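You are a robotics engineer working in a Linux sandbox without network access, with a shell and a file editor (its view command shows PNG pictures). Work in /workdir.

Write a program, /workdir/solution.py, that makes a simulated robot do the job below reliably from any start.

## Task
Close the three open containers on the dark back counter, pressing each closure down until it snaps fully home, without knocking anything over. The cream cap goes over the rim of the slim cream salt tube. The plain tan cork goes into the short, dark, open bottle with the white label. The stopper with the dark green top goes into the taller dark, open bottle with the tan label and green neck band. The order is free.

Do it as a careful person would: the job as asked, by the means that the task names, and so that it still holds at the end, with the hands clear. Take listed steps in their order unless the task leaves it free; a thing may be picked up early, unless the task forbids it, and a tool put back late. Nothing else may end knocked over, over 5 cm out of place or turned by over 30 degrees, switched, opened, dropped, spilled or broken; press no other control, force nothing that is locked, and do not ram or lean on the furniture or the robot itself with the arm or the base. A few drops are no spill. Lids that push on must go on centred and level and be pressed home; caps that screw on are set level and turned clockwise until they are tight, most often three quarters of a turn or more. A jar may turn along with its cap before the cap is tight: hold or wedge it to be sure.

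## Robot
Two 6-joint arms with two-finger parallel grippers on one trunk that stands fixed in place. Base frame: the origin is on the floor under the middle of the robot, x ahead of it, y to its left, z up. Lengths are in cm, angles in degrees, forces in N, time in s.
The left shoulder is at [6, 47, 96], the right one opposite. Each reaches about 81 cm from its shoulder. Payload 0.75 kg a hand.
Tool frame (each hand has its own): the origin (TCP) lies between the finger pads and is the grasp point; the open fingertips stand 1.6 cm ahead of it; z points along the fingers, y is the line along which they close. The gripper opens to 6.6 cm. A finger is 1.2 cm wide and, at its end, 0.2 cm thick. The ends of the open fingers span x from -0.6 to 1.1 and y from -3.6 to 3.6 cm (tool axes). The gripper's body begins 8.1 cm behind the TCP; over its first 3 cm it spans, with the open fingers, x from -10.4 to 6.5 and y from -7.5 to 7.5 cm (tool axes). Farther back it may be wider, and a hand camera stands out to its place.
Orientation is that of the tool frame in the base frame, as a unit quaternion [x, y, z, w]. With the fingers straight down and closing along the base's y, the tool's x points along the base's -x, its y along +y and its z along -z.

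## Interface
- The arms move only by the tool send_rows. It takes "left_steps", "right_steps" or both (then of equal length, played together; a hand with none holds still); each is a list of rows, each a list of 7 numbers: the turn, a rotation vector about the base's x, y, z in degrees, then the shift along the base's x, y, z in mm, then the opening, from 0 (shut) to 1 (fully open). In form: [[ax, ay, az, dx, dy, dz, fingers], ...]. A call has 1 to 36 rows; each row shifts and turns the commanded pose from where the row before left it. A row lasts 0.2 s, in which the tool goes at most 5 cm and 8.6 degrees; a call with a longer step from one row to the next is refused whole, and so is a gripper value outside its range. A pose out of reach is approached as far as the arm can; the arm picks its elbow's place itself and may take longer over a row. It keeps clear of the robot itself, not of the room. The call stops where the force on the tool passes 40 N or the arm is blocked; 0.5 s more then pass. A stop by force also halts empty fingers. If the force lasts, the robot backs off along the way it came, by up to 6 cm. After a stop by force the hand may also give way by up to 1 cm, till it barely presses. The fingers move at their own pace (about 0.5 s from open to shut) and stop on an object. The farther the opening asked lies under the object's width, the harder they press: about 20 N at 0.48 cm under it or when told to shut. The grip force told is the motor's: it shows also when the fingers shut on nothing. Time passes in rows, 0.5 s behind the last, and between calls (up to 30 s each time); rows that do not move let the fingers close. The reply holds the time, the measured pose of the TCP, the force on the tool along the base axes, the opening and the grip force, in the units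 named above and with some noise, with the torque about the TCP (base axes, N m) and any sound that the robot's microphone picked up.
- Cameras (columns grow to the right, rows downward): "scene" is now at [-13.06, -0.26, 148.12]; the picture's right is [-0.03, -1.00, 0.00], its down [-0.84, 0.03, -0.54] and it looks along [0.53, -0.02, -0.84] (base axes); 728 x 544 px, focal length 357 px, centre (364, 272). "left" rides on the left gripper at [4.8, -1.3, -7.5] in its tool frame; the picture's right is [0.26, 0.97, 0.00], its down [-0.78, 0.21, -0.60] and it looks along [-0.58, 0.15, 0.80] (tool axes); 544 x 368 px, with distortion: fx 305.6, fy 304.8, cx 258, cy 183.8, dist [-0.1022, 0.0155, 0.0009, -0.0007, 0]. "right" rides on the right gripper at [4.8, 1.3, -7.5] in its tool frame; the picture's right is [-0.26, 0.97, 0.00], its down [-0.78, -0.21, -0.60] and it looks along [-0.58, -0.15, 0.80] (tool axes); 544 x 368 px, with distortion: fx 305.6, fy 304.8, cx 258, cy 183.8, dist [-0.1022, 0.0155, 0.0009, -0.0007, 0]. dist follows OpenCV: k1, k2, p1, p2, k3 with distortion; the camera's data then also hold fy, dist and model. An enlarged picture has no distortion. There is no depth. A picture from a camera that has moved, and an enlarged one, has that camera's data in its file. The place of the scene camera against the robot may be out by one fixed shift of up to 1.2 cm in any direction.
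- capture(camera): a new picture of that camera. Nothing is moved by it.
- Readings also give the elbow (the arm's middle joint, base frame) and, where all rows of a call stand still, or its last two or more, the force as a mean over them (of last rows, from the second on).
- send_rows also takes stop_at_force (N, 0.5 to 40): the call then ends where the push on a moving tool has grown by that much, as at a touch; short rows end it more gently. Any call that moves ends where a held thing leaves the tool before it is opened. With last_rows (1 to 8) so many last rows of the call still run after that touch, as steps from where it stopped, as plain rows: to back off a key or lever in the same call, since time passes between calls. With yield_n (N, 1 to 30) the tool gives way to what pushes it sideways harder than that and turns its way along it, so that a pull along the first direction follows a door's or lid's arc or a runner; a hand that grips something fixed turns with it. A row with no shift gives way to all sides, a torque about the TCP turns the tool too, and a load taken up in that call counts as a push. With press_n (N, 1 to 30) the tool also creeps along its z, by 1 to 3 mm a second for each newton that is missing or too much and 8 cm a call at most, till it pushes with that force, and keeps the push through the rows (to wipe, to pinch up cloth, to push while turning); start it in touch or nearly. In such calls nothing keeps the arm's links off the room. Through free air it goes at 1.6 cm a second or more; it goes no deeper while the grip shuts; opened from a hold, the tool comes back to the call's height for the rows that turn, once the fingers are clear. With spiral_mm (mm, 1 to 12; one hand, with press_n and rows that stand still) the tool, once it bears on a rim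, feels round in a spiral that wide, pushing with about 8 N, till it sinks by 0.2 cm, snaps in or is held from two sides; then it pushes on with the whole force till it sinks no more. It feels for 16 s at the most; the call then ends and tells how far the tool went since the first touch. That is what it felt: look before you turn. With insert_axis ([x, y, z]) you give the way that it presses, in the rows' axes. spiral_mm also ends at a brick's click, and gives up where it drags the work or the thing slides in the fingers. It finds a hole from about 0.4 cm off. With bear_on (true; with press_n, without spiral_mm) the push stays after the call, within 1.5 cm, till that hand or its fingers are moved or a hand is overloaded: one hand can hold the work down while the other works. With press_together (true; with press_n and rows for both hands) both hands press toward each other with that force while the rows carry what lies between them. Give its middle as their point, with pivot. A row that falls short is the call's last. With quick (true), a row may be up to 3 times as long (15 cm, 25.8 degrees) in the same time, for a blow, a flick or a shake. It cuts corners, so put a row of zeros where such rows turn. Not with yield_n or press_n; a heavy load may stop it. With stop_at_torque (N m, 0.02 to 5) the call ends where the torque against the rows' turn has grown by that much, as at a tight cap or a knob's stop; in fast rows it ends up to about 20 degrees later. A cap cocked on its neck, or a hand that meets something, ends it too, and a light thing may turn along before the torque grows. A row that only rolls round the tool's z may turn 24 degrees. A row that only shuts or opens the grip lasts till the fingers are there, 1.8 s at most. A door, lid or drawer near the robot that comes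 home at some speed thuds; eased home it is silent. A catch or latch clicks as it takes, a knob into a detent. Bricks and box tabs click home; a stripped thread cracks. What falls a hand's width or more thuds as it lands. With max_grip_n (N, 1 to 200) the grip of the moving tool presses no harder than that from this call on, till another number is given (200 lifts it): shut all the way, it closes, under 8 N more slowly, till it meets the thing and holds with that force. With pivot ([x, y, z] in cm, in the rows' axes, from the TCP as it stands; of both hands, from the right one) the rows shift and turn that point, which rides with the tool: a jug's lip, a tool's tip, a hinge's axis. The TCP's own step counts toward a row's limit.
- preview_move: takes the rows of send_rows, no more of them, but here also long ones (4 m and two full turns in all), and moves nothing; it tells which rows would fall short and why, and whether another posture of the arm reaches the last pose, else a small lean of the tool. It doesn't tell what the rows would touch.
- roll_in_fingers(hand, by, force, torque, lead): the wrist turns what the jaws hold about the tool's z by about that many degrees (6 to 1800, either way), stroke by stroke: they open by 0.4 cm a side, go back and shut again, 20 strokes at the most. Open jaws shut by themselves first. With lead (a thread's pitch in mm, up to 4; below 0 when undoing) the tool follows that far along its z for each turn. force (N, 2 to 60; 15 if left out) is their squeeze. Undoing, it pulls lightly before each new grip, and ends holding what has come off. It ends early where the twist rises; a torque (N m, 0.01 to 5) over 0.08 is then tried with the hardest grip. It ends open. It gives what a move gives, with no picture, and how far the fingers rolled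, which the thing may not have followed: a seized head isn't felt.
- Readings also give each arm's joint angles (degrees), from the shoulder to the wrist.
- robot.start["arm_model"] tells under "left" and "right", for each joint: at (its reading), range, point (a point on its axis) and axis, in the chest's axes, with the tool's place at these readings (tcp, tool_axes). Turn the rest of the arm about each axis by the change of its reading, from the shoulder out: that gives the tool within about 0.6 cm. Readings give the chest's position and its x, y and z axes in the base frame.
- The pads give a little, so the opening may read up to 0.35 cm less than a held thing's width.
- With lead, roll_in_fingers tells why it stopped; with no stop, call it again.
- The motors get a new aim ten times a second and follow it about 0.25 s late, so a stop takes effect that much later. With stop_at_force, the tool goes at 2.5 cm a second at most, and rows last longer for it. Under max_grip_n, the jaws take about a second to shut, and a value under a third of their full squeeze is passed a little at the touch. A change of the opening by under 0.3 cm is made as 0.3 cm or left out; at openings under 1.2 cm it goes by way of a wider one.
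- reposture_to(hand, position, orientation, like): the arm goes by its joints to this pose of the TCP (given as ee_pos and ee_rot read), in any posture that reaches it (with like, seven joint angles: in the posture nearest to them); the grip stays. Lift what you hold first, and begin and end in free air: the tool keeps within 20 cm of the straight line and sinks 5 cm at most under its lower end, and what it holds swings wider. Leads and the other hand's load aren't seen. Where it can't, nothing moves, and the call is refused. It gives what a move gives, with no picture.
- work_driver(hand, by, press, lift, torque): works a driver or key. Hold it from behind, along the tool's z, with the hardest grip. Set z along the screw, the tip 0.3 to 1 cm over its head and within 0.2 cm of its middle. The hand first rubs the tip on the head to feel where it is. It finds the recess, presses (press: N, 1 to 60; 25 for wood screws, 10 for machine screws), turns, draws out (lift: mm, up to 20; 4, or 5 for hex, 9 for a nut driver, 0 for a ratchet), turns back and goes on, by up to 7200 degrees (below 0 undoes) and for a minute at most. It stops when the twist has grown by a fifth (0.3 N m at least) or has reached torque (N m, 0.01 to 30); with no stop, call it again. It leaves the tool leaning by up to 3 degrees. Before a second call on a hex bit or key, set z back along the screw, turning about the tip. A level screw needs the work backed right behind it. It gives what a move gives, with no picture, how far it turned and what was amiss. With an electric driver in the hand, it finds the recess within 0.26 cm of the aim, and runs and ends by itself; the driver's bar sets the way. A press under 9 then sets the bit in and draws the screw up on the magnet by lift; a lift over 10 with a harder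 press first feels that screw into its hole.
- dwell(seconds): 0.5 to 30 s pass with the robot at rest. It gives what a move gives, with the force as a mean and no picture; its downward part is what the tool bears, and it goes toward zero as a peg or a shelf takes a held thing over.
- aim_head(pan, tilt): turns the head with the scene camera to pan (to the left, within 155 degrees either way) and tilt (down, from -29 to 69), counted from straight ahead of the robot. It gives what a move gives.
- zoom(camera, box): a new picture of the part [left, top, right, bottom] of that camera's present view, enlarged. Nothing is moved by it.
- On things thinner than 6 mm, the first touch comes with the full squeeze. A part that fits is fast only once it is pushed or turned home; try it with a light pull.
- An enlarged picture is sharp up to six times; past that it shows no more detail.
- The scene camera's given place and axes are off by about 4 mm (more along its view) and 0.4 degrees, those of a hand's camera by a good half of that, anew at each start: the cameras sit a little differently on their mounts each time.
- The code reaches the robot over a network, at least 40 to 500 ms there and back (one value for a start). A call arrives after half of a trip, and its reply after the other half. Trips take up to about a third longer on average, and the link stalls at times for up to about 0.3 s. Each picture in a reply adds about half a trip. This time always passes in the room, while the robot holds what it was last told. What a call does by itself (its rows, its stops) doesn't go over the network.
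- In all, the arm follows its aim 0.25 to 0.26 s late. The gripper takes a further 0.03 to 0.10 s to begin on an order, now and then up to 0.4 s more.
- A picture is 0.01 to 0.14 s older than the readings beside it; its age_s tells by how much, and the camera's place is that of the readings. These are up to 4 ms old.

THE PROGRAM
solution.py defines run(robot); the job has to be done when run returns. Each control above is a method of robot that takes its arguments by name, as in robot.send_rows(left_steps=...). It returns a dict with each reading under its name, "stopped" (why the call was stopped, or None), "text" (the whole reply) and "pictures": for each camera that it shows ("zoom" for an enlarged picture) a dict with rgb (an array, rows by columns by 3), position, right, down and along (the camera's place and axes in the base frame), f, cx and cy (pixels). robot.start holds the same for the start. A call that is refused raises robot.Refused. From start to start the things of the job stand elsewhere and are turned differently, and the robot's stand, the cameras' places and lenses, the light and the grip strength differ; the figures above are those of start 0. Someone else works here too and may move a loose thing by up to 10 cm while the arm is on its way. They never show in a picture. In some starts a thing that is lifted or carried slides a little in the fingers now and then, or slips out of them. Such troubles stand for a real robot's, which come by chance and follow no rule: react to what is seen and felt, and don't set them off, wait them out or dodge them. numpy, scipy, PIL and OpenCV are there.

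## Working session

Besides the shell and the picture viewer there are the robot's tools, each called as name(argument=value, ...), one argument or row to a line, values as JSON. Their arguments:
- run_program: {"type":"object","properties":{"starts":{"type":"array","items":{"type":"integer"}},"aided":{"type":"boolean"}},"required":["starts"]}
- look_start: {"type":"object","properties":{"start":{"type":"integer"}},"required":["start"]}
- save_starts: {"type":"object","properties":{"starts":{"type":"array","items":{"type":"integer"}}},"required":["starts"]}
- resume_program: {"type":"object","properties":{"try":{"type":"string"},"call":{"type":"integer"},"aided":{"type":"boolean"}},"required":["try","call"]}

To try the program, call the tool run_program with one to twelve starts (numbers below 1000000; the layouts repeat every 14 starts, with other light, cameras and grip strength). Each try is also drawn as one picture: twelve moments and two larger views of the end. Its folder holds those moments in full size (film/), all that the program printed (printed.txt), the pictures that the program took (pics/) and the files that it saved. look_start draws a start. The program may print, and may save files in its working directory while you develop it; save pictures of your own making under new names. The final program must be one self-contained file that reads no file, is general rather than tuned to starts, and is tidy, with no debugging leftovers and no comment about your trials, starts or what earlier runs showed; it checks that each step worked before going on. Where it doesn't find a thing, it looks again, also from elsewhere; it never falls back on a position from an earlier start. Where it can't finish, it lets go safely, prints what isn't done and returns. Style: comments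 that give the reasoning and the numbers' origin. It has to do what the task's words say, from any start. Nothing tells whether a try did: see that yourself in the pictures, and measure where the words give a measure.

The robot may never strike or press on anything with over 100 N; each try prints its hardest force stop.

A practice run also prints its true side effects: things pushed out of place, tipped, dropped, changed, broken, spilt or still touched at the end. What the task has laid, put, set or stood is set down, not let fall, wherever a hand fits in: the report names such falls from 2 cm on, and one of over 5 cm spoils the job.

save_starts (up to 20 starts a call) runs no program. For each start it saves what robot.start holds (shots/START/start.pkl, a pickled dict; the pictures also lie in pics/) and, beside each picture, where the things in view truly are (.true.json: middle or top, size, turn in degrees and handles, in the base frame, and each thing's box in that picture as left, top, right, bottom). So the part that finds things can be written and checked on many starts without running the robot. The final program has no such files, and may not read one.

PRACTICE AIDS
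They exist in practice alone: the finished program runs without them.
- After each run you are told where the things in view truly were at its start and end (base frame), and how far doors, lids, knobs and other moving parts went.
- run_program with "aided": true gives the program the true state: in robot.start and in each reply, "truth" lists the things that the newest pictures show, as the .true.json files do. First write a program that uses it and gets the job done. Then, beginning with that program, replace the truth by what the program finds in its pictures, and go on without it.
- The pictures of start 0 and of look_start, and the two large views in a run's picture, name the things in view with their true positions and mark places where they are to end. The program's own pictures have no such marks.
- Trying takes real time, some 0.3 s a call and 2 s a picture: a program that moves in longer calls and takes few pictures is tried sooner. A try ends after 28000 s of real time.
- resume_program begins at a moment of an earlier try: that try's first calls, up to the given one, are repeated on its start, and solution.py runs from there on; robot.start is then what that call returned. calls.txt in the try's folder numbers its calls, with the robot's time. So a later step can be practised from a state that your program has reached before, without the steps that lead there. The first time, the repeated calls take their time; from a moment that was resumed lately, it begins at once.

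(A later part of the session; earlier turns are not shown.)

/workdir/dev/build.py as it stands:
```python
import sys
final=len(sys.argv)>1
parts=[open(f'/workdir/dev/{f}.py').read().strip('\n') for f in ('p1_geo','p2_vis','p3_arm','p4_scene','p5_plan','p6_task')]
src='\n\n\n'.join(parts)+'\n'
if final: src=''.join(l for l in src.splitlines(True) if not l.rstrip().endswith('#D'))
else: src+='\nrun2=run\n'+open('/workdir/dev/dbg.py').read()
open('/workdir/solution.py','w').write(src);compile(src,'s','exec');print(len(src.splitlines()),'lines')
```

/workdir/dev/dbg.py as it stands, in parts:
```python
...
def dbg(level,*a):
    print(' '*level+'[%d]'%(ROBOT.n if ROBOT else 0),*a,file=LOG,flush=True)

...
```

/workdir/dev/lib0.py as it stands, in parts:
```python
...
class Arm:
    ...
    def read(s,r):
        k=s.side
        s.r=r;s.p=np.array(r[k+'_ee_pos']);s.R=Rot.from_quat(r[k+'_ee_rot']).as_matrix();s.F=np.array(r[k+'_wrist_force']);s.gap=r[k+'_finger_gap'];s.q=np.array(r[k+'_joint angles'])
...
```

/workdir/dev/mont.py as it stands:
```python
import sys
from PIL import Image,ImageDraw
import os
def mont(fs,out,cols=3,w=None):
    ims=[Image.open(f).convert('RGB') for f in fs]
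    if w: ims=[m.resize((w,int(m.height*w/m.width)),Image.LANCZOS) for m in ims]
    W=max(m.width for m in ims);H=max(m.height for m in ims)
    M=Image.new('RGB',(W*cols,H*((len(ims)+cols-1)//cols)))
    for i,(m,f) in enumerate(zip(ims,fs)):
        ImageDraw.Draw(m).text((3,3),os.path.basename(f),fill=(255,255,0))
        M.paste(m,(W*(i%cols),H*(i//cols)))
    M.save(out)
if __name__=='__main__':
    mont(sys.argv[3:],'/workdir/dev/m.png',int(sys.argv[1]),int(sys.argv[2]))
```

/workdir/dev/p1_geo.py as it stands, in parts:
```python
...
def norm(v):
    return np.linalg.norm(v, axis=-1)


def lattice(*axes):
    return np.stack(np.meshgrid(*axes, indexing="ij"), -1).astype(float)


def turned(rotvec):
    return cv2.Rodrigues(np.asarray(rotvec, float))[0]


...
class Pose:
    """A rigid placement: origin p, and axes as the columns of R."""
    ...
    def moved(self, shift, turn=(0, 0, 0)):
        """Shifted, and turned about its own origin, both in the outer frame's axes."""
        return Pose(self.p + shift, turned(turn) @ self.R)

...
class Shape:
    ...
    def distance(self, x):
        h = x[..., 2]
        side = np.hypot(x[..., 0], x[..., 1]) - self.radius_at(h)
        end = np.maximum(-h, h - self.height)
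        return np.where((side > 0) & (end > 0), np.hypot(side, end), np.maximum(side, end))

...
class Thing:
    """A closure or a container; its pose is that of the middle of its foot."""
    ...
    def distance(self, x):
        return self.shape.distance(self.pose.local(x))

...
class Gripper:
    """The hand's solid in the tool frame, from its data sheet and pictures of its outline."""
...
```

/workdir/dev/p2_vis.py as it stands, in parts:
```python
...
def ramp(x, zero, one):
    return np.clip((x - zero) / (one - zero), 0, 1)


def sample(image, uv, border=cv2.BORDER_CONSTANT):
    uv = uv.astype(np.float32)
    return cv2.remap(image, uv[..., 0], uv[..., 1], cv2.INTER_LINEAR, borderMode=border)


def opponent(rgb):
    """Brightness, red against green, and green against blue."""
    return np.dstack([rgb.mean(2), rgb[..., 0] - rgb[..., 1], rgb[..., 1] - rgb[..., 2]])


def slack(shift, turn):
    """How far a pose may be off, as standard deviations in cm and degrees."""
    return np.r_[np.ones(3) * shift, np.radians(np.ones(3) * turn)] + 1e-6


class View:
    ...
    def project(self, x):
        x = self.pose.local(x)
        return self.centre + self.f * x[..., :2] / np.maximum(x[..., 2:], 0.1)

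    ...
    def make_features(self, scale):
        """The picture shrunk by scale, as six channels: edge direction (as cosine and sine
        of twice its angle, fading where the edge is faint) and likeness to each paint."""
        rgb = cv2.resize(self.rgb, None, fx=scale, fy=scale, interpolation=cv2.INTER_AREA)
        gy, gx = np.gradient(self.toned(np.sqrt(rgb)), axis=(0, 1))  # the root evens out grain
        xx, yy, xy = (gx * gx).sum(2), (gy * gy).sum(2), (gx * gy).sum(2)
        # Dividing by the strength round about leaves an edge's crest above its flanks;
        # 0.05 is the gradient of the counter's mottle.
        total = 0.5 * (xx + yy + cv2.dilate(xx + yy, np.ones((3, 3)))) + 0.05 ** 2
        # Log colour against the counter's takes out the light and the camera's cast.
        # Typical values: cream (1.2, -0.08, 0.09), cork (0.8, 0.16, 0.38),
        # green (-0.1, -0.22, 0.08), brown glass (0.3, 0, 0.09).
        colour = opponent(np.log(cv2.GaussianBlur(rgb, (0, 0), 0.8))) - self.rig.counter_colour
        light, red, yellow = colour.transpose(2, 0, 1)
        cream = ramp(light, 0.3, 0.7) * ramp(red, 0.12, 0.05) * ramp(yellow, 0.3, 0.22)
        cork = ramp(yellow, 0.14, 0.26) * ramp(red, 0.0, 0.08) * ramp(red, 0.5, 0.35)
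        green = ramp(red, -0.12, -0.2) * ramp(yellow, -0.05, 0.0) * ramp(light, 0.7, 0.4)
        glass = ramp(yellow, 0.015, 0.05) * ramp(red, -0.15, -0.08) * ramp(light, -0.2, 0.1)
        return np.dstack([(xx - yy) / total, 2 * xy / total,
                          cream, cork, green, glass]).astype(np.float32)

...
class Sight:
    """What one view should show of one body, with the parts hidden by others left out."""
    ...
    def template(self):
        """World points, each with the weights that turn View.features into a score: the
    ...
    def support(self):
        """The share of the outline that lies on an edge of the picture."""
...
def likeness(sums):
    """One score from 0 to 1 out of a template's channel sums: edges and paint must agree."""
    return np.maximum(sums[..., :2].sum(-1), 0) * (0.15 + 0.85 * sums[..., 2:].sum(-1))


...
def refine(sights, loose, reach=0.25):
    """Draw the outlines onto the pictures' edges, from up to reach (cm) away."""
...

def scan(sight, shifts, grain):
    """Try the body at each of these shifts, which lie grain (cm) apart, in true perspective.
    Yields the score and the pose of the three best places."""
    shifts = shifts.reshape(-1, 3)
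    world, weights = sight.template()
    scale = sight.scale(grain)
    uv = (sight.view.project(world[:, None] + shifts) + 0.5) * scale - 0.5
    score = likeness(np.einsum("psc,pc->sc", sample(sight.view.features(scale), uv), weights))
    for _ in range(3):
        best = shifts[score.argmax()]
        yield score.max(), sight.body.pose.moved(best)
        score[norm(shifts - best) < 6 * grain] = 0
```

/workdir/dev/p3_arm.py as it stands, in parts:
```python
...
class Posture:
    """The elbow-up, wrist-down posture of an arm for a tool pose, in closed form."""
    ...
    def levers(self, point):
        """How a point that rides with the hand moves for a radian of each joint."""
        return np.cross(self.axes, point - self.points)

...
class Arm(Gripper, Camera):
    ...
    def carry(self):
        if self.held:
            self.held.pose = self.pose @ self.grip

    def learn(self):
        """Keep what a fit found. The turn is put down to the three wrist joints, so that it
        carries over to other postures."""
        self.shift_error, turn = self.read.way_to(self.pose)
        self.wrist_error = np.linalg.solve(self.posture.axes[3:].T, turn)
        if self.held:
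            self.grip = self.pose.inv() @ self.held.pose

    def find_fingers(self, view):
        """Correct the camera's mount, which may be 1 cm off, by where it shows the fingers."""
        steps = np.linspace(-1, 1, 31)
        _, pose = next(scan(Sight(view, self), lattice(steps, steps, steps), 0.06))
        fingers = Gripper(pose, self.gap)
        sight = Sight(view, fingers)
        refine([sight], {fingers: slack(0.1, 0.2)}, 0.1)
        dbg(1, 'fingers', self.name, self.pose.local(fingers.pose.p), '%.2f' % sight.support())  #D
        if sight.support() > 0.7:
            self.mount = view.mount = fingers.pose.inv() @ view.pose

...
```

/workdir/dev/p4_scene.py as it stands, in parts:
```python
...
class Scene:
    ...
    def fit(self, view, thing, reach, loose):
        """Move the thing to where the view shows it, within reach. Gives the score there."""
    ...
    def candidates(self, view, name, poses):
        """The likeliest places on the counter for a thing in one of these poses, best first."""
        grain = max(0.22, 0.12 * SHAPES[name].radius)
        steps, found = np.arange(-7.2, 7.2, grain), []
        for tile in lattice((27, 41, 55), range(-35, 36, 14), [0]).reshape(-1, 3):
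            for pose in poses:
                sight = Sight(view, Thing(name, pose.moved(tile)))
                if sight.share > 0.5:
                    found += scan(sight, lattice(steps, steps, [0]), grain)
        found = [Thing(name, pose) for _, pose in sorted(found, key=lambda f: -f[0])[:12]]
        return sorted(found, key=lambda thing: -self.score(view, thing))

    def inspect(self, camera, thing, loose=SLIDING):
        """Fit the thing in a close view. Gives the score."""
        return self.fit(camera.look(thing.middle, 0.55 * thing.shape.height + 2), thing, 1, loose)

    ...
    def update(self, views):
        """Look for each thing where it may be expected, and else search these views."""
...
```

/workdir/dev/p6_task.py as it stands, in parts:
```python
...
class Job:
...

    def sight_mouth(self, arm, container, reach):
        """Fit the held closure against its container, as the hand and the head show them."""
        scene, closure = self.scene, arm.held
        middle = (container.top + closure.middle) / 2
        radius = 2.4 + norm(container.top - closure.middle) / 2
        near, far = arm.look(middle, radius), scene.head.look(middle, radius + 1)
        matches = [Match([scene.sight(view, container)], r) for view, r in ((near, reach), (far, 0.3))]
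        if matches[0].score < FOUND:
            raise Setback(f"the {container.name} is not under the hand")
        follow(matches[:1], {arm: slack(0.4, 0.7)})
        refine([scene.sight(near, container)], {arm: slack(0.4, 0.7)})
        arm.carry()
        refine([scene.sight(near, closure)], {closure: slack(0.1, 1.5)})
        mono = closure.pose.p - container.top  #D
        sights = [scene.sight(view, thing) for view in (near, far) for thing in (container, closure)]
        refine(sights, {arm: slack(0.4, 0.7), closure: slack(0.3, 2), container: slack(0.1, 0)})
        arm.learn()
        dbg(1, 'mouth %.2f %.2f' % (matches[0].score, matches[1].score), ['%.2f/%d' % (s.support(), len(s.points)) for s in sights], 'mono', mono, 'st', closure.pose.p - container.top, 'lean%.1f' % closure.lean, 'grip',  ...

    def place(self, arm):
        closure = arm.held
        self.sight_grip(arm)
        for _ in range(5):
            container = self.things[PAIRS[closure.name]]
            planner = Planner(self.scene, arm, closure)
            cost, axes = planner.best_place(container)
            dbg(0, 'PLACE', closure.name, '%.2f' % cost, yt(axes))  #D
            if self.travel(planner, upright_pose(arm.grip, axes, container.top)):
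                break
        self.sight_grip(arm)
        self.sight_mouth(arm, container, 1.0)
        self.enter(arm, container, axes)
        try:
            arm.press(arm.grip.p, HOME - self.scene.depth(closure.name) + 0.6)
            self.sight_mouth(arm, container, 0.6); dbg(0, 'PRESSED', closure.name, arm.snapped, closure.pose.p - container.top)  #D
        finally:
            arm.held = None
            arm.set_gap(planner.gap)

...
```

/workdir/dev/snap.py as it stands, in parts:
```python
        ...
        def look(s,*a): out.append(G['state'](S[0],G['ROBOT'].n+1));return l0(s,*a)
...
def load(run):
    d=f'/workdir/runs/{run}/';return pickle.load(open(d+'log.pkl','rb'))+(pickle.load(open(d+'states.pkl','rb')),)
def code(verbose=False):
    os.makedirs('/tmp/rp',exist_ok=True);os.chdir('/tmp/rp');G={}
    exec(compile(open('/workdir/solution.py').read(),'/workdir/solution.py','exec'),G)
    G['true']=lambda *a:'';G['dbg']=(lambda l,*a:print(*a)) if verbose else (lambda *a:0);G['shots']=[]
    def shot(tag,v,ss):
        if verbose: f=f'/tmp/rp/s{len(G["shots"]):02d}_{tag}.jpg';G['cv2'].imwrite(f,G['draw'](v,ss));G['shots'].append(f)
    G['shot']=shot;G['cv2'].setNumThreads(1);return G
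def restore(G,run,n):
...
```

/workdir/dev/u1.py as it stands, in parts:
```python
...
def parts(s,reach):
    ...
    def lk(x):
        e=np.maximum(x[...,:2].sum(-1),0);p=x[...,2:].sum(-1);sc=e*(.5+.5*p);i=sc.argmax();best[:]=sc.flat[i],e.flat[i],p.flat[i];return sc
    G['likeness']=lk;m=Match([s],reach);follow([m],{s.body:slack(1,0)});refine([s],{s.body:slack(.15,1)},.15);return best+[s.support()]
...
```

View /workdir/dev/m.png

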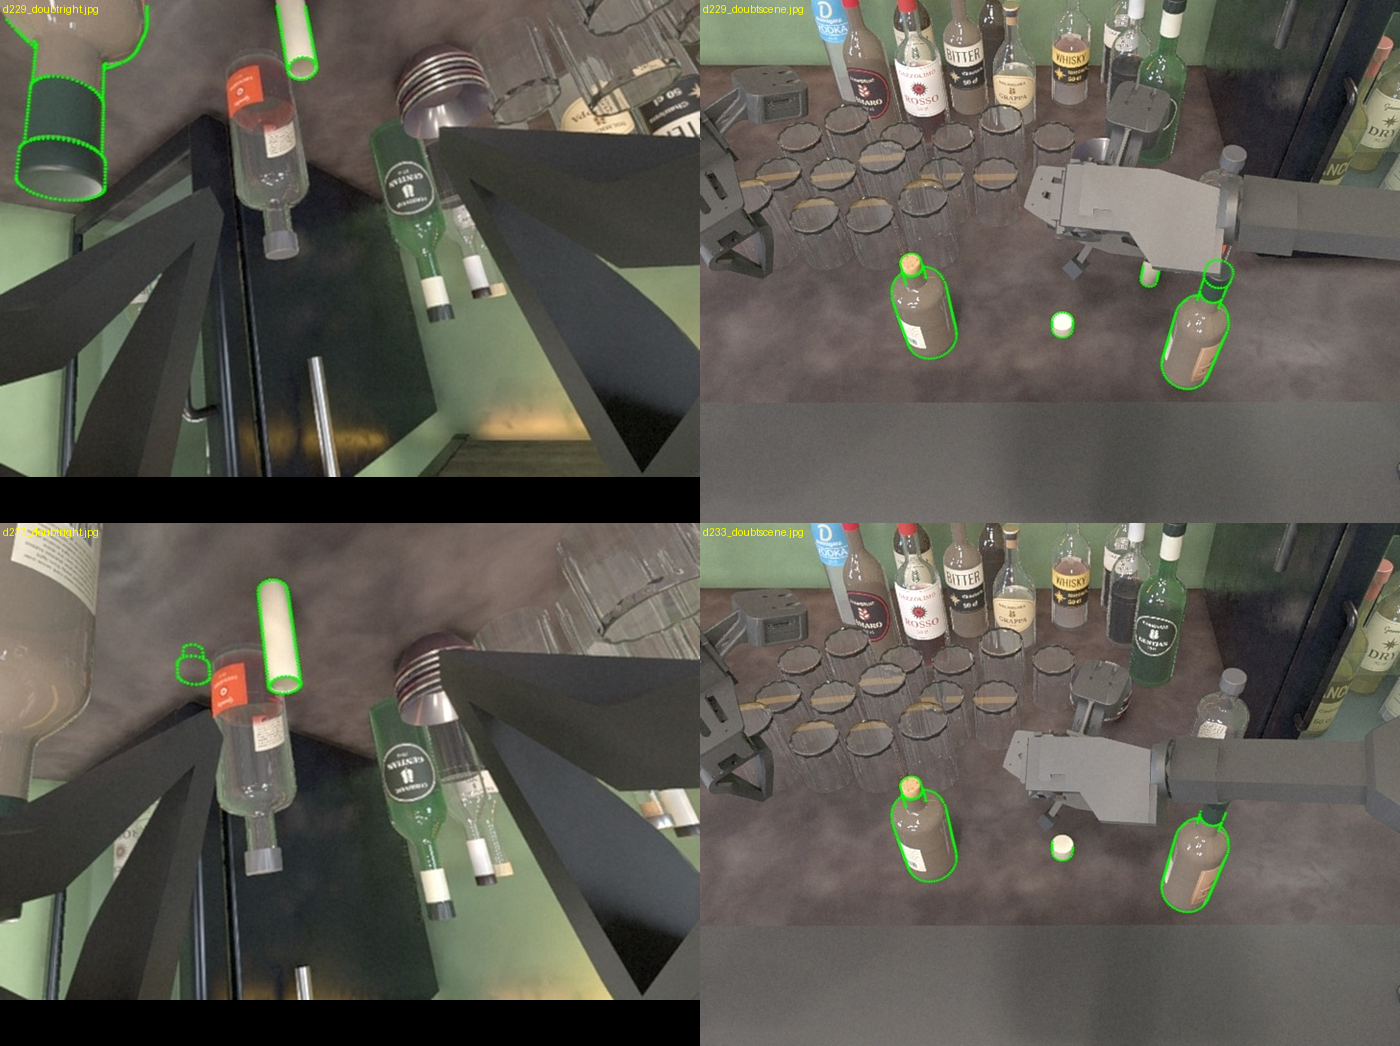

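```bash
cd /workdir; awk -F'[][]' '$2>=45 && $2<=88' runs/017_start6/dbg.txt | cut -c1-260; cd runs/017_start6; python3 ../../dev/mont.py 4 450 d0[4-8]*_m*.jpg
```

```text
 [46] align left ['tall 0.63', 'tube 0.61']
  [46] [-0.22 -1.33  0.14] [-0.41  0.39 -1.1 ]
 [49] align left ['tall 0.52', 'cap 0.51']
  [49] [-0.16 -0.88  0.05] [-1.79 -0.77 -0.44]
 [52] align left ['tall 0.64', 'short 0.41']
  [52] [ 0.07 -0.8   0.09] [-2.08 -0.32 -0.34]
 [53] held 0.64 [0.65 0.04 3.79] [-0.19 -0.01 -0.98] [0.66 0.03 3.78] [-0.19 -0.01 -0.98] 3.5 cork[34.5, 7.8, 92.9]t6
 [55] mouth 0.39 0.64 ['0.57/263', '0.90/99', '0.83/434', '0.34/108'] mono [-0.09  0.43  5.73] st [-0.1   0.46  5.79] lean3.7 grip [0.67 0.02 3.76] err [-0.04 -0.81  0.46] cork[34.5, 7.8, 92.9]t6 short[31.5, 17.8, 82.1]t0
 [58] mouth 0.39 0.64 ['0.64/270', '0.91/98', '0.82/461', '0.48/99'] mono [-0.08  0.34  2.56] st [-0.18  0.39  2.66] lean2.9 grip [0.67 0.03 3.73] err [-0.54 -0.73  0.95] cork[34.5, 7.8, 92.9]t6 short[31.5, 17.8, 82.1]t0
  [59] lower miss0.17 [-0.04 -0.14  2.3 ] [-9.7  8.5 -3.2]
  [60] lower miss0.08 [ 0.04 -0.14  1.8 ] [-7.1  5.6 -0.9]
  [61] lower miss0.10 [ 0.17 -0.03  1.43] [-3.6  4.5  1.6]
  [62] lower miss0.06 [ 0.15 -0.07  1.24] [-2.1  3.1  1.9]
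  [63] lower miss0.09 [ 0.17 -0.13  1.09] [-2.   2.6  4.4]
  [64] lower miss0.06 [ 0.02 -0.1   0.85] [-5.9  8.6 -2.1]
  [65] lower miss0.03 [ 0.06 -0.09  0.76] [-3.7  4.3  3.6]
 [67] mouth 0.41 0.69 ['0.71/259', '0.95/98', '0.84/442', '0.40/99'] mono [ 0.06 -0.18  0.61] st [ 0.04 -0.19  0.58] lean2.3 grip [0.67 0.03 3.78] err [-0.65 -0.81  0.9 ] cork[34.5, 7.8, 92.9]t6 short[31.5, 17.8, 82.1]t0
  [67] lower miss0.14 [ 0.04 -0.19  0.58] [-3.7  4.3  3.6]
  [68] lower miss0.12 [-0.02 -0.15  0.42] [-6.1  5.7  0.9]
  [69] lower miss0.11 [-0.02 -0.14  0.42] [-8.1  6.4  1.5]
  [70] lower miss0.10 [-0.02 -0.12  0.42] [-8.8  6.6  2.5]
  [71] lower miss0.06 [-0.   -0.08  0.42] [-8.1  5.3  5.6]
  [72] lower miss0.05 [ 0.01 -0.07  0.41] [-5.8  1.9 10.4]
  [73] lower miss0.02 [ 0.03 -0.06  0.41] [-7.2  3.1 10.7]
  [74] lower miss0.03 [ 0.01 -0.03  0.4 ] [-11.3   6.6  12. ]
  [75] lower miss0.08 [0.07 0.03 0.37] [-8.5  5.6 13.5]
  [76] lower miss0.23 [0.22 0.1  0.27] [-8.4  8.9 12. ]
  [77] lower miss0.24 [0.22 0.11 0.23] [-3.1  7.6 14.2]
  [78] lower miss0.16 [0.11 0.11 0.04] [-6.7  8.9 10.1]
  [79] drop [ 0.09  0.18 -0.44] [-8.3 10.8 12.2]
 [81] mouth 0.40 0.42 ['0.65/175', '0.59/71', '0.22/438', '0.40/58'] mono [ 0.11  0.4  -0.59] st [ 0.04  0.36 -0.54] lean2.5 grip [0.45 0.01 3.58] err [-0.58 -0.57  0.59] cork[34.5, 7.8, 92.9]t6 short[31.5, 17.8, 82.1]t0
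[81] IN cork
  [82] press [ 0.07 -0.01 -0.29] [ 4.  -0.8 17.3] 2.21 False
  [83] press [ 0.06  0.1  -0.66] [ 4.4 -2.  15.3] 2.21 False
[84] # send_rows ['heard: snap']
  [84] press [-0.21  0.04 -1.09] [ 5.  -3.5 12.9] 2.23 True
  [85] eased [-0.14 -0.25 -1.16] [-2.8  4.2 13.7]
 [87] mouth 0.56 0.67 ['0.92/139', '0.97/35', '0.18/373', '0.40/48'] mono [-0.12 -0.05 -1.79] st [-0.12 -0.11 -1.87] lean4.6 grip [0.38 0.05 3.62] err [-0.45 -0.59  0.48] cork[34.5, 7.8, 92.9]t6 short[31.5, 17.8, 82.1]t0
[87] PRESSED cork True [-0.12 -0.11 -1.87]
```

View /workdir/dev/m.png

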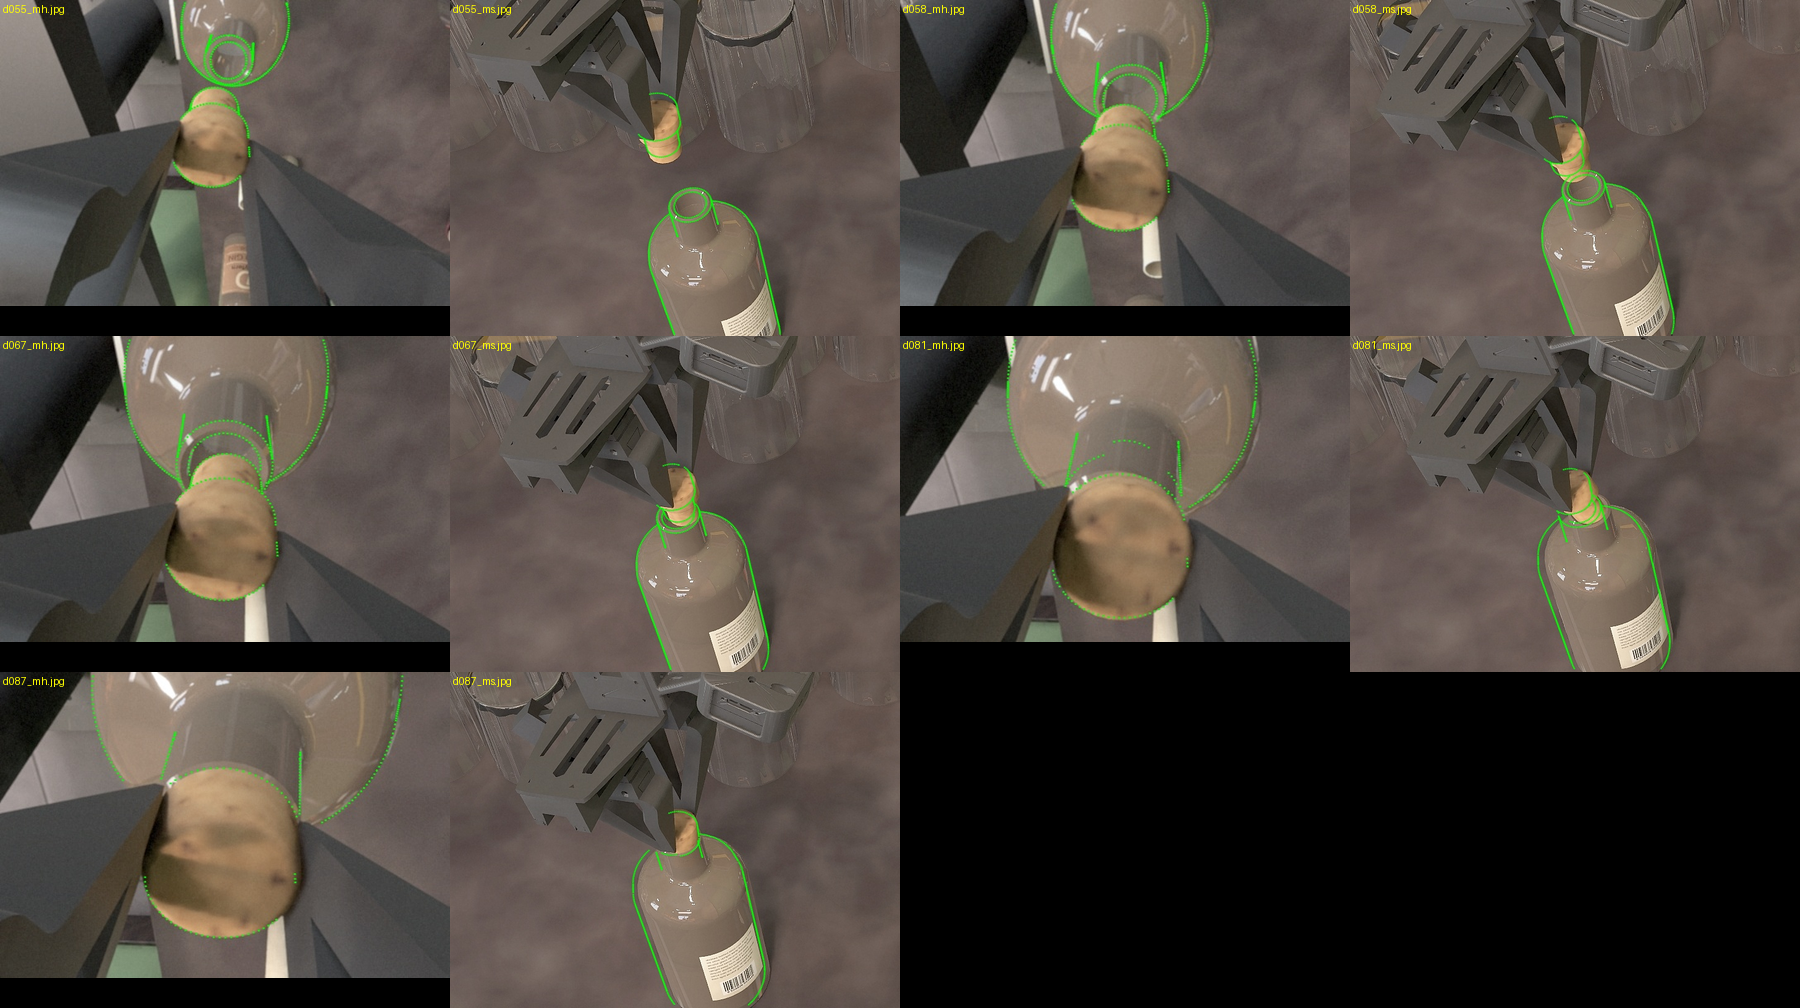

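```bash
cd /workdir/dev; cat > ed.py <<'E'
def sub(f,a,b):
    p='/workdir/dev/'+f+'.py';s=open(p).read();assert s.count(a)==1,(f,s.count(a),a[:60]);open(p,'w').write(s.replace(a,b))
def cut(f,a,z,b):
    "replace from a up to (not including) z; z=None: to the end"
    p='/workdir/dev/'+f+'.py';s=open(p).read();assert s.count(a)==1,(f,s.count(a),a[:60]);i=s.index(a);j=s.index(z,i) if z else len(s);open(p,'w').write(s[:i]+b+s[j:])
E
mkdir -p bak17; cp p[1-6]_*.py bak17/
python3 - <<'E'
from ed import *
cut('p2_vis','        # Typical values: cream','        return np.dstack([(xx','''        # Typical values: cream (1.2, -0.08, 0.09) or in shade (0.1, -0.08, 0.22), cork
        # (0.6, 0.17, 0.38), green (-0.2, -0.25, 0.06) or with sheen (0.3, -0.1, 0.03), and
        # brown glass (0.2, 0, 0.1); the counter itself varies by (0.5, 0.04, 0.03).
        colour = opponent(np.log(cv2.GaussianBlur(rgb, (0, 0), 0.8))) - self.rig.counter_colour
        light, red, yellow = colour.transpose(2, 0, 1)
        cream = ramp(light + 3 * yellow, 0.3, 0.65) * ramp(red, 0.04, -0.02)
        cork = ramp(yellow, 0.12, 0.24) * ramp(red, 0.0, 0.08) * ramp(red, 0.5, 0.35)
        green = ramp(red, -0.03, -0.18) * ramp(yellow, -0.05, 0.0) * ramp(light, 0.9, 0.5)
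        glass = ramp(yellow, 0.015, 0.05) * ramp(red, -0.15, -0.08) * ramp(light, -0.7, -0.3)
''')
sub('p2_vis','(0.15 + 0.85 * sums','(0.25 + 0.75 * sums')
cut('p2_vis','def scan(',None,'''def scan(sight, shifts, grain):
    """The body's score at each of these shifts, which lie grain (cm) apart, in true perspective."""
    world, weights = sight.template()
    scale, scores = sight.scale(grain), []
    for part in np.array_split(shifts, len(shifts) // 2000 + 1):
        uv = (sight.view.project(world[:, None] + part) + 0.5) * scale - 0.5
        scores.append(likeness(np.einsum("psc,pc->sc", sample(sight.view.features(scale), uv),
                                         np.float32(weights))))
    return np.concatenate(scores)
''')
sub('p1_geo','def turned(','''def cube(reach, step):
    steps = step * np.arange(-round(reach / step), round(reach / step) + 1)
    return lattice(steps, steps, steps).reshape(-1, 3)


def turned(''')
cut('p3_arm','        steps = np.linspace(-1, 1, 31)','        sight = Sight(view, fingers)','''        shifts = cube(1.0, 0.07)
        shift = shifts[scan(Sight(view, self), shifts, 0.06).argmax()]
        fingers = Gripper(self.pose.moved(shift), self.gap)
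''')
cut('p4_scene','        steps, found = np.arange(-7.2','        found = [Thing','''        steps, found = np.arange(-7.2, 7.2, grain), []
        shifts = lattice(steps, steps, [0]).reshape(-1, 3)
        for tile in lattice((27, 41, 55), range(-35, 36, 14), [0]).reshape(-1, 3):
            for pose in poses:
                sight = Sight(view, Thing(name, pose.moved(tile)))
                if sight.share > 0.5:
                    scores = scan(sight, shifts, grain)
                    for _ in range(3):
                        best = shifts[scores.argmax()]
                        found.append((scores.max(), sight.body.pose.moved(best)))
                        scores[norm(shifts - best) < 6 * grain] = 0
''')
cut('p6_task','    def sight_mouth(','    def place(','''    def sight_mouth(self, arm, container, reach):
        """Fit the held closure against its container, as the hand and the head show them."""
        scene, closure = self.scene, arm.held
        middle = (container.top + closure.middle) / 2
        radius = 2.7 + norm(container.top - closure.middle) / 2
        near, far = arm.look(middle, radius), scene.head.look(middle, radius + 1)
        s1 = scene.fit(near, closure, 0.6, slack(0.2, 2))
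        s2 = scene.fit(far, container, 0.4, slack([0.3, 0.3, 0], 0))
        arm.learn()
        # The glass has outlines within its outline, so from the hand alone it fits at more
        # than one distance. Hence all shifts of the hand are tried on both views together.
        shifts = cube(reach, 0.08)
        scores = -0.03 * norm(shifts / reach) ** 2
        for view, thing, sign in (near, container, -1), (far, closure, 1):
            sight = scene.sight(view, thing)
            if len(sight.points):
                scores += scan(sight, sign * shifts, 0.06) * ramp(len(sight.points), 5, 50)
        arm.pose = arm.pose.moved(shifts[scores.argmax()])
        arm.carry()
        mono = closure.pose.p - container.top  #D
        sights = [scene.sight(view, thing) for view in (near, far) for thing in (container, closure)]
        refine(sights, {arm: slack(0.2, 0.7), closure: slack(0.2, 2), container: slack(0.1, 0)}, 0.12)
        arm.learn()
        self.last = s1, s2, scores.max(), sights  #D
        dbg(1, 'mouth %.2f %.2f %.2f' % (s1, s2, scores.max()), *['%.2f/%d' % (s.support(), len(s.points)) for s in sights], 'd', shifts[scores.argmax()], 'scan', mono, 'st', closure.pose.p - container.top, 'lean%.1f' % closure.lean, 'grip', arm.grip.p, 'err', arm.shift_error); shot('mh', near, sights); shot('ms', far, sights)  #D

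''')
E
python3 build.py; cat > u3.py <<'E'
from snap import *
import time
G=code(True);rng=np.random.default_rng(0);say=G['dbg'];sh=G['shot']
for run in sys.argv[1:]:
    for s in load(run)[2]:
        if 'sight_mouth' not in s['stack'] or load(run)[1][s['n']-1][1]['camera']=='scene': continue
        R=[]
        for k in range(4):
            G['dbg']=G['shot']=lambda *a:0
            j=restore(G,run,s['n']);a=j.arm;c=j.things[s['loc']['container']]
            if k: a.pose=a.pose.moved(rng.normal(0,.25,3),np.radians(rng.normal(0,.5,3)));a.carry()
            else: G['shot']=lambda t,*x:sh(f'{run[4:]}_{s["n"]}{t}',*x)
            t=time.time();j.sight_mouth(a,c,1.2);t=time.time()-t;R.append(a.held.pose.p-c.top)
            if not k: o='%.2f %.2f %.2f '%j.last[:3]+' '.join('%.2f/%d'%(x.support(),len(x.points)) for x in j.last[3])+' err'+str(a.shift_error)
        print(run[4:],s['n'],c.name,o,R[0],'spread %.2f'%np.linalg.norm(R-R[0],axis=1).max())
print(t)
E
rm -f /tmp/rp/*.jpg; time python3 u3.py 017_start{3,6,8,1}
```

```text
1445 lines
start3 56 short 0.65 0.71 1.05 0.81/108 0.89/114 0.87/431 1.00/38 err[-0.13 -0.2   0.5 ] [0.02 0.31 4.76] spread 0.53
start3 59 short 0.66 0.65 0.56 0.68/226 0.97/114 0.89/427 0.56/16 err[-0.18 -0.25  0.6 ] [0.31 0.45 0.77] spread 0.22
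start3 79 short 0.64 0.66 0.58 0.82/215 0.97/115 0.89/419 1.00/11 err[-0.02 -0.17  0.45] [ 0.34  0.7  -0.01] spread 0.03
start3 83 short 0.18 0.70 0.50 0.72/207 0.58/64 0.96/296 0.40/5 err[-0.05 -0.4   0.82] [ 0.03  0.98 -1.43] spread 0.95
start3 92 short 0.18 0.69 0.59 0.84/203 0.52/61 0.97/287 0.33/3 err[-0.03 -0.22  0.66] [ 0.09  1.   -1.53] spread 0.22
start3 160 tall 0.64 0.69 1.47 0.88/286 0.81/109 0.89/430 0.92/115 err[-0.78 -0.71 -0.38] [-0.29  0.09  5.26] spread 0.01
start3 163 tall 0.58 0.72 1.41 0.78/320 0.90/109 0.90/466 0.94/108 err[-0.88 -0.63 -0.39] [-0.18  0.16  2.15] spread 0.01
start3 175 tall 0.61 0.71 1.44 0.75/308 0.90/109 0.88/449 0.96/102 err[-0.85 -0.64 -0.39] [-0.09  0.06  0.78] spread 0.00
start3 201 tall 0.58 0.70 1.33 0.84/258 0.94/86 0.89/445 0.95/65 err[-0.9  -0.67 -0.39] [ 0.03  0.03 -0.61] spread 0.04
start3 210 tall 0.00 0.67 1.37 0.91/198 0.94/86 0.86/418 0.91/64 err[-0.9  -0.69 -0.36] [-0.03  0.04 -1.52] spread 0.02
start3 268 tube 0.81 0.94 1.49 0.84/164 0.94/106 0.99/214 1.00/60 err[-0.89 -0.51 -0.55] [-0.52 -0.51  5.01] spread 0.06
start3 271 tube 0.80 0.94 1.66 0.95/151 0.94/108 0.99/214 1.00/58 err[-0.94 -0.48 -0.59] [0.2  0.37 3.17] spread 0.18
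start3 276 tube 0.72 0.90 1.69 1.00/126 0.92/106 0.99/181 1.00/55 err[-0.86 -0.5  -0.61] [0.24 0.07 0.76] spread 0.01
start3 284 tube 0.00 0.81 1.69 1.00/52 0.92/105 0.95/132 0.96/54 err[-0.79 -0.53 -0.69] [-0.09 -0.1  -0.64] spread 0.09
start3 293 tube 0.00 0.75 1.39 0.96/45 0.92/106 0.75/120 0.98/51 err[-0.9  -0.5  -0.56] [ 0.04  0.1  -1.58] spread 0.05
start6 54 short 0.64 0.66 1.19 0.69/265 0.90/99 0.85/433 0.95/107 err[-0.32 -0.91  0.21] [-0.3   0.37  5.48] spread 0.31
start6 57 short 0.60 0.62 1.14 0.88/268 0.91/98 0.84/441 0.94/102 err[-0.43 -0.97  0.3 ] [-0.18  0.12  2.03] spread 0.02
start6 66 short 0.64 0.66 1.16 0.72/259 0.97/98 0.86/422 0.97/99 err[-0.55 -1.    0.49] [ 0.04 -0.38  0.18] spread 0.01
start6 80 short 0.37 0.57 0.82 0.61/162 0.61/77 0.49/432 0.56/66 err[-0.54 -0.72  0.58] [ 0.13  0.48 -0.56] spread 0.39
start6 86 short 0.00 0.67 1.17 0.85/150 0.90/70 0.88/398 0.92/48 err[-0.55 -1.04  0.46] [-0.1   0.06 -1.53] spread 0.10
start6 176 tube 0.82 0.95 1.55 0.81/108 0.92/108 1.00/236 1.00/84 err[-0.2  -0.92  0.11] [-0.49 -0.46  6.28] spread 0.17
start6 179 tube 0.73 0.92 1.67 0.96/134 0.94/109 1.00/225 1.00/84 err[-0.14 -0.89 -0.  ] [0.12 0.34 3.38] spread 0.01
start6 186 tube 0.66 0.87 1.71 1.00/103 0.94/109 0.99/180 0.98/81 err[-0.17 -0.9   0.08] [0.12 0.04 0.53] spread 0.01
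start6 215 tube 0.83 0.95 1.46 0.79/108 0.93/109 1.00/236 1.00/68 err[-0.26 -0.9   0.09] [-0.3  -0.15  6.33] spread 0.19
start6 218 tube 0.76 0.91 1.59 0.89/132 0.97/109 1.00/219 1.00/68 err[-0.16 -0.93 -0.  ] [0.03 0.26 2.88] spread 0.14
start6 226 tube 0.75 0.87 1.60 1.00/139 0.89/109 1.00/182 0.97/63 err[-0.16 -0.94  0.  ] [0.07 0.14 0.73] spread 0.00
start6 232 tube 0.00 0.82 1.64 0.98/53 0.94/109 1.00/142 0.98/59 err[-0.11 -0.95 -0.1 ] [-0.03 -0.13 -0.68] spread 0.14
start6 240 tube 0.00 0.79 1.63 1.00/50 0.96/109 0.99/127 0.98/59 err[-0.22 -0.94  0.1 ] [ 0.02  0.05 -1.57] spread 0.04
start8 60 short 0.67 0.64 0.90 0.58/125 0.93/105 0.70/424 0.91/35 err[-0.58 -0.17 -0.23] [-0.05  0.12  5.39] spread 0.05
start8 63 short 0.67 0.64 0.91 0.76/242 0.95/103 0.66/444 1.00/24 err[-0.72 -0.24 -0.08] [-0.01 -0.27  2.4 ] spread 0.05
start8 72 short 0.62 0.61 1.04 0.82/233 0.94/104 0.63/391 1.00/26 err[-0.78 -0.29 -0.  ] [ 0.03 -0.17  0.65] spread 0.00
start8 81 short 0.45 0.62 0.69 0.82/214 0.90/71 0.71/348 0.00/0 err[-0.84 -0.33  0.02] [-0.01  0.08 -0.54] spread 0.04
start8 90 short 0.00 0.59 0.66 0.76/125 0.97/62 0.70/282 0.00/0 err[-0.95 -0.42  0.17] [-0.07 -0.07 -1.54] spread 0.15
start8 177 tube 0.81 0.92 1.71 0.94/90 0.97/110 0.98/230 1.00/83 err[-0.47 -0.27  0.22] [-0.3   0.35  6.28] spread 0.16
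start8 180 tube 0.70 0.91 1.55 0.95/129 0.94/108 0.97/218 1.00/82 err[-0.43 -0.22  0.24] [ 0.14 -0.43  3.36] spread 0.15
start8 187 tube 0.61 0.85 1.56 1.00/105 0.96/109 1.00/156 0.97/80 err[-0.49 -0.27  0.21] [-0.02 -0.11  0.48] spread 0.04
start8 197 tube 0.51 0.82 1.55 1.00/65 0.94/111 1.00/138 0.97/77 err[-0.4  -0.26  0.1 ] [-0.08  0.02 -0.51] spread 0.03
start8 206 tube 0.00 0.73 1.55 1.00/52 0.94/109 0.75/122 0.99/77 err[-0.49 -0.27  0.2 ] [-0.03 -0.1  -1.57] spread 0.06
start1 56 short 0.60 0.57 1.00 0.55/139 0.95/115 0.67/377 0.97/87 err[-0.63  0.21 -0.43] [-0.38  0.02  6.43] spread 0.27
start1 59 short 0.63 0.57 1.15 0.83/246 0.94/114 0.62/402 0.98/62 err[-0.68  0.35 -0.52] [-0.28 -0.04  1.79] spread 0.26
start1 69 short 0.60 0.58 1.20 0.80/241 0.94/114 0.58/401 0.97/69 err[-0.77  0.26 -0.4 ] [-0.16 -0.21  0.83] spread 0.12
start1 89 short 0.46 0.60 0.95 0.78/212 0.90/81 0.63/394 0.94/36 err[-0.89  0.22 -0.26] [-0.02  0.1  -0.49] spread 0.01
start1 99 short 0.00 0.63 0.99 0.79/166 0.96/71 0.67/366 1.00/22 err[-0.93  0.19 -0.23] [ 0.01  0.02 -1.58] spread 0.02
start1 163 tall 0.58 0.66 1.33 0.79/305 0.84/119 0.83/441 0.90/109 err[-0.43  0.25  0.09] [-0.08  0.23  4.87] spread 0.01
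start1 166 tall 0.55 0.68 1.33 0.81/327 0.93/120 0.85/461 0.99/97 err[-0.54  0.3   0.2 ] [-0.26  0.06  1.81] spread 0.01
start1 179 tall 0.54 0.67 1.33 0.88/305 0.93/120 0.85/455 0.94/89 err[-0.61  0.3   0.15] [ 0.1  -0.07  0.6 ] spread 0.00
start1 216 tall 0.55 0.67 1.37 0.84/296 0.91/121 0.84/457 0.99/90 err[-0.61  0.31  0.28] [-0.06 -0.13  0.57] spread 0.01
start1 227 tall 0.53 0.67 1.28 0.89/247 0.87/94 0.84/445 0.96/54 err[-0.64  0.31  0.28] [ 0.   -0.07 -0.66] spread 0.01
start1 236 tall 0.00 0.64 1.34 0.89/181 0.87/93 0.85/413 0.88/51 err[-0.65  0.36  0.29] [-0.03 -0.   -1.5 ] spread 0.02
start1 293 tube 0.82 0.93 1.66 1.00/128 1.00/113 1.00/226 0.99/68 err[-0.22  0.22  0.35] [-0.38  0.43  6.31] spread 0.17
start1 296 tube 0.83 0.93 1.71 0.99/147 1.00/112 1.00/226 1.00/58 err[-0.21  0.2   0.3 ] [ 0.32 -0.36  3.21] spread 0.01
start1 302 tube 0.85 0.87 1.73 1.00/134 0.98/113 1.00/183 1.00/55 err[-0.19  0.2   0.22] [ 0.1  -0.14  0.71] spread 0.00
start1 319 tube 0.75 0.87 1.55 1.00/96 1.00/113 1.00/157 0.95/55 err[-0.19  0.21  0.27] [-0.06 -0.04  0.42] spread 0.01
start1 337 tube 0.00 0.84 1.46 1.00/52 0.99/111 1.00/141 0.95/55 err[-0.17  0.21  0.24] [-0.08  0.1  -0.58] spread 0.02
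start1 345 tube 0.00 0.81 1.32 0.98/44 0.99/111 1.00/128 0.96/55 err[-0.18  0.16  0.29] [ 0.04 -0.01 -1.48] spread 0.64
0.35048747062683105
real	2m11.191s
user	2m8.711s
sys	0m2.599s
```

```bash
cd /workdir/dev; cat > u4.py <<'E'
from snap import *
import re
G=code();globals().update({k:v for k,v in G.items() if k[0].isupper()})
for run in sys.argv[1:]:
    st,log,_=load(run);prev=-9;o=''
    for l in open(f'/workdir/runs/{run}/dbg.txt'):
        m=re.match(r'\s*\[(\d+)\] (lower|drop)[^[]*\[([^]]*)\]',l)
        if not m: continue
        n=int(m[1])
        if n==prev or log[n-1][0]!='send_rows': continue
        if n>prev+12: o+=f'\n{run[4:]} {n}: '
        prev=n;_,k,r=log[n-1];h=list(k)[0][:-6]
        P=Pose(r[h+'_ee_pos'],Rotation.from_quat(r[h+'_ee_rot']).as_matrix());po=Posture(np.add(st['arm_model'][h]['point'][1],st['chest position']),P)
        L=po.levers(P.p)[1];t=L@r[h+'_wrist_force']+230*po.axes[1]@r[h+'_wrist_torque']
        o+='%s%.1f:%.0f/%.0f '%('D'*(m[2]=='drop'),float(m[3].split()[2]),r[h+'_wrist_force'][2],t/L[2])
    print(o)
E
python3 u4.py 017_start{3,6,1} | cut -c1-600
```

```text
start3 30: 1.9:4/-4 1.7:4/5 1.5:4/0 1.4:5/2 1.2:4/-0 0.8:4/2 0.6:4/-2 0.5:3/-0 0.5:5/3 0.3:4/4 -0.0:3/-1 
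start3 61: 1.5:0/-1 1.5:1/1 1.5:-1/-0 1.5:3/2 1.5:2/2 1.5:2/2 1.1:1/-1 1.1:7/4 1.1:9/6 1.1:10/7 1.1:9/7 1.1:8/9 1.1:11/11 1.0:10/12 1.0:13/14 1.0:14/15 1.0:18/17 1.0:22/19 D0.3:20/17 D-0.8:20/22 
start3 126: 2.1:5/2 1.9:5/3 1.6:5/4 1.4:4/4 1.3:4/4 1.1:3/3 0.8:6/4 0.5:4/5 0.3:5/4 0.1:4/1 
start3 165: 1.7:4/1 1.6:6/4 1.6:4/3 1.6:4/5 1.4:3/4 1.2:8/7 1.1:8/7 1.0:10/8 0.8:6/7 0.8:4/7 0.6:4/7 0.5:8/8 0.4:8/9 0.3:8/8 0.3:6/7 0.3:6/8 0.3:6/9 0.3:7/9 0.3:7/9 0.3:9/11 0.3:8/12 0.3:8/13 0.3:7/12 0.3:2/9 0.3:11/14 0.3:9/13 0.3:9/13 0.3:12/15 0.3:11/16 0.3:16/18 0.2:6/13 D0.2:11/19 D-0.7:14/20 
start3 245: 2.0:5/5 1.5:4/1 1.4:4/2 1.3:4/4 1.2:4/3 0.8:4/5 0.2:4/-1 -0.0:5/-2 
start3 273: 1.4:5/4 0.9:0/-1 0.7:3/2 0.8:4/4 0.6:2/1 0.2:2/-1 0.2:2/1 0.2:1/-1 D-0.5:1/-2 
start3 327: 1.9:4/2 1.4:3/-1 1.3:4/3 1.2:5/6 0.7:4/2 0.7:4/4 0.4:4/1 0.4:5/4 0.1:4/3 
start3 371: 2.2:4/3 1.7:5/5 1.3:3/-0 1.0:4/1 0.8:4/2 0.6:3/3 0.6:4/4 0.2:3/-1 0.1:4/2 
start3 415: 2.1:5/4 1.8:4/4 1.6:4/5 1.2:3/3 1.1:5/6 0.8:4/2 0.5:5/4 0.3:4/2 0.2:4/1 0.1:6/4 

start6 30: 1.9:4/1 1.9:5/4 1.5:4/5 1.4:4/6 1.2:3/3 0.7:2/0 0.5:4/1 0.3:5/3 0.0:3/1 
start6 59: 2.3:-3/-1 1.8:-1/-1 1.4:2/-0 1.2:2/1 1.1:4/2 0.8:-2/-0 0.8:4/2 0.4:1/2 0.4:2/4 0.4:2/5 0.4:6/7 0.4:10/9 0.4:11/12 0.4:12/14 0.4:14/13 0.3:12/13 0.2:14/15 0.0:10/13 D-0.4:12/13 
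start6 153: 2.0:5/6 1.5:3/2 1.1:2/-4 0.9:4/2 0.7:3/1 0.5:4/4 0.2:4/-1 0.1:5/-2 0.1:3/-0 0.1:3/3 0.1:1/5 
start6 181: 1.5:6/5 1.1:4/4 1.0:7/6 0.9:6/6 0.5:2/2 
start6 220: 1.9:5/4 1.5:6/4 1.1:2/2 1.0:6/5 0.9:6/5 0.7:6/5 0.6:5/4 0.5:5/3 0.2:4/3 D-0.6:4/1 

start1 27: 2.4:5/4 2.0:5/5 1.6:6/6 1.5:4/5 1.3:6/7 1.1:6/4 0.7:3/2 0.5:5/6 0.4:4/5 0.3:5/6 0.1:5/6 
start1 61: 1.7:-8/-6 1.7:-4/-5 1.8:-1/-3 1.7:0/0 1.2:-4/-3 1.0:-1/-3 1.0:1/-1 0.6:-3/-2 0.8:2/1 0.5:-3/-1 0.5:1/1 0.3:-1/-1 0.3:-3/-2 0.1:-3/-2 0.1:-1/-1 0.1:0/1 0.1:1/0 0.2:-4/-3 0.2:-1/-0 0.2:3/3 0.2:-1/1 0.2:5/3 0.2:-1/1 0.2:0/0 D-0.5:4/3 
start1 134: 2.2:6/5 1.6:4/2 1.6:4/2 1.5:6/5 1.4:4/5 1.3:5/5 1.1:5/5 0.6:5/4 0.5:6/5 0.3:6/4 -0.0:5/1 
start1 168: 1.5:2/-1 1.4:1/-0 1.4:-0/-1 1.4:1/2 1.3:4/1 1.3:-5/-2 1.3:-0/-1 1.3:4/2 1.0:-3/-1 1.0:3/1 0.7:-2/0 0.5:3/2 0.5:5/3 0.3:4/3 0.3:2/2 0.2:-0/1 0.2:0/1 0.1:-4/-2 0.1:5/2 0.1:2/3 0.1:0/1 0.1:-3/-0 0.1:1/-1 0.1:1/-1 0.1:4/2 0.1:-2/-0 0.1:2/3 0.1:-1/1 0.1:-0/1 0.1:2/3 0.1:1/2 0.1:2/0 0.1:1/-0 0.1:2/1 0.1:2/0 0.1:-2/-0 0.1:-0/0 0.1:2/2 -0.0:0/2 D-0.0:7/6 0.6:-2/-4 0.6:-3/-4 0.7:-2/-3 0.7:-1/1 0.6:-1/2 0.6:2/4 0.5:3/3 0.3:-0/2 D-0.6:2/3 
start1 270: 2.3:5/2 2.0:4/6 1.5:4/5 1.3:5/4 1.3:4/5 1.0:4/2 0.6:4/1 0.4:5/1 0.4:5/3 0.2:4/3 0.1:6/4 
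start1 298: 1.5:6/6 1.0:3/2 0.8:3/1 0.7:3/2 0.6:4/4 0.5:2/1 0.4:4/2 0.4:5/4 0.2:5/4 0.0:5/6 D0.1:10/8 0.5:0/1 0.5:-2/-1 0.5:1/3 0.5:0/2 0.4:-1/-1 0.4:3/3 0.4:3/1 0.4:2/-0 0.4:2/-2 0.5:2/-1 0.5:4/4 0.4:5/6 0.4:5/5 0.4:5/5 -0.4:-1/-5 D-0.6:5/4 
```

```bash
cd /workdir/dev; sed -i 's/sc=e\*(.5+.5\*p)/sc=e*(.25+.75*p)/' u1.py; timeout 500 python3 u1.py 017_start{1,2,3,6,8,10}; python3 - <<'E'
import pickle
for r in pickle.load(open('/workdir/dev/u1.pkl','rb')):
    if r[3] and r[5]<.3: print(r[0][4:],r[1],r[2],*['%.2f'%x for x in r[4:]])
E
```

```text
tall 1 92 sc[0.45 0.49 0.61] edge[0.52 0.56 0.66] paint[0.64 0.73 0.93] sup[0.57 0.69 0.85]
tall 0 59 sc[0.1  0.25 0.42] edge[0.23 0.38 0.44] paint[0.26 0.73 0.91] sup[0.33 0.5  0.63]
short 1 120 sc[0.39 0.45 0.54] edge[0.43 0.48 0.6 ] paint[0.68 0.78 0.9 ] sup[0.42 0.56 0.78]
short 0 96 sc[0.08 0.18 0.27] edge[0.18 0.27 0.37] paint[0.29 0.7  0.81] sup[0.31 0.51 0.61]
tube 1 182 sc[0.56 0.63 0.77] edge[0.67 0.71 0.81] paint[0.68 0.82 0.97] sup[0.78 0.89 0.97]
tube 0 123 sc[0.07 0.27 0.5 ] edge[0.21 0.41 0.57] paint[0.03 0.79 0.98] sup[0.26 0.49 0.6 ]
cork 1 111 sc[0.35 0.45 0.74] edge[0.39 0.47 0.75] paint[0.67 0.89 0.98] sup[0.32 0.42 0.93]
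cork 0 74 sc[0.07 0.11 0.15] edge[0.25 0.42 0.62] paint[0.   0.03 0.39] sup[0.4  0.62 0.73]
stopper 1 115 sc[0.12 0.35 0.54] edge[0.25 0.47 0.62] paint[0.17 0.63 0.83] sup[0.41 0.64 0.85]
stopper 0 74 sc[0.06 0.11 0.21] edge[0.22 0.34 0.56] paint[0.01 0.2  0.5 ] sup[0.25 0.46 0.7 ]
cap 1 146 sc[0.53 0.62 0.79] edge[0.61 0.66 0.83] paint[0.7  0.83 0.98] sup[0.83 0.9  0.97]
cap 0 96 sc[0.07 0.24 0.38] edge[0.24 0.43 0.69] paint[0.   0.68 1.  ] sup[0.26 0.58 0.74]
start2 141 stopper 0.34 0.26 0.43 0.47 0.91
start3 132 cork 0.46 0.27 0.31 0.82 0.51
start3 143 cork 0.35 0.28 0.36 0.70 0.43
start8 172 stopper 0.46 0.26 0.33 0.72 0.81
start10 233 stopper 1.00 0.06 0.22 0.05 0.47
start10 264 stopper 1.00 0.05 0.18 0.03 0.42
start10 295 stopper 1.00 0.05 0.20 0.03 0.40
```

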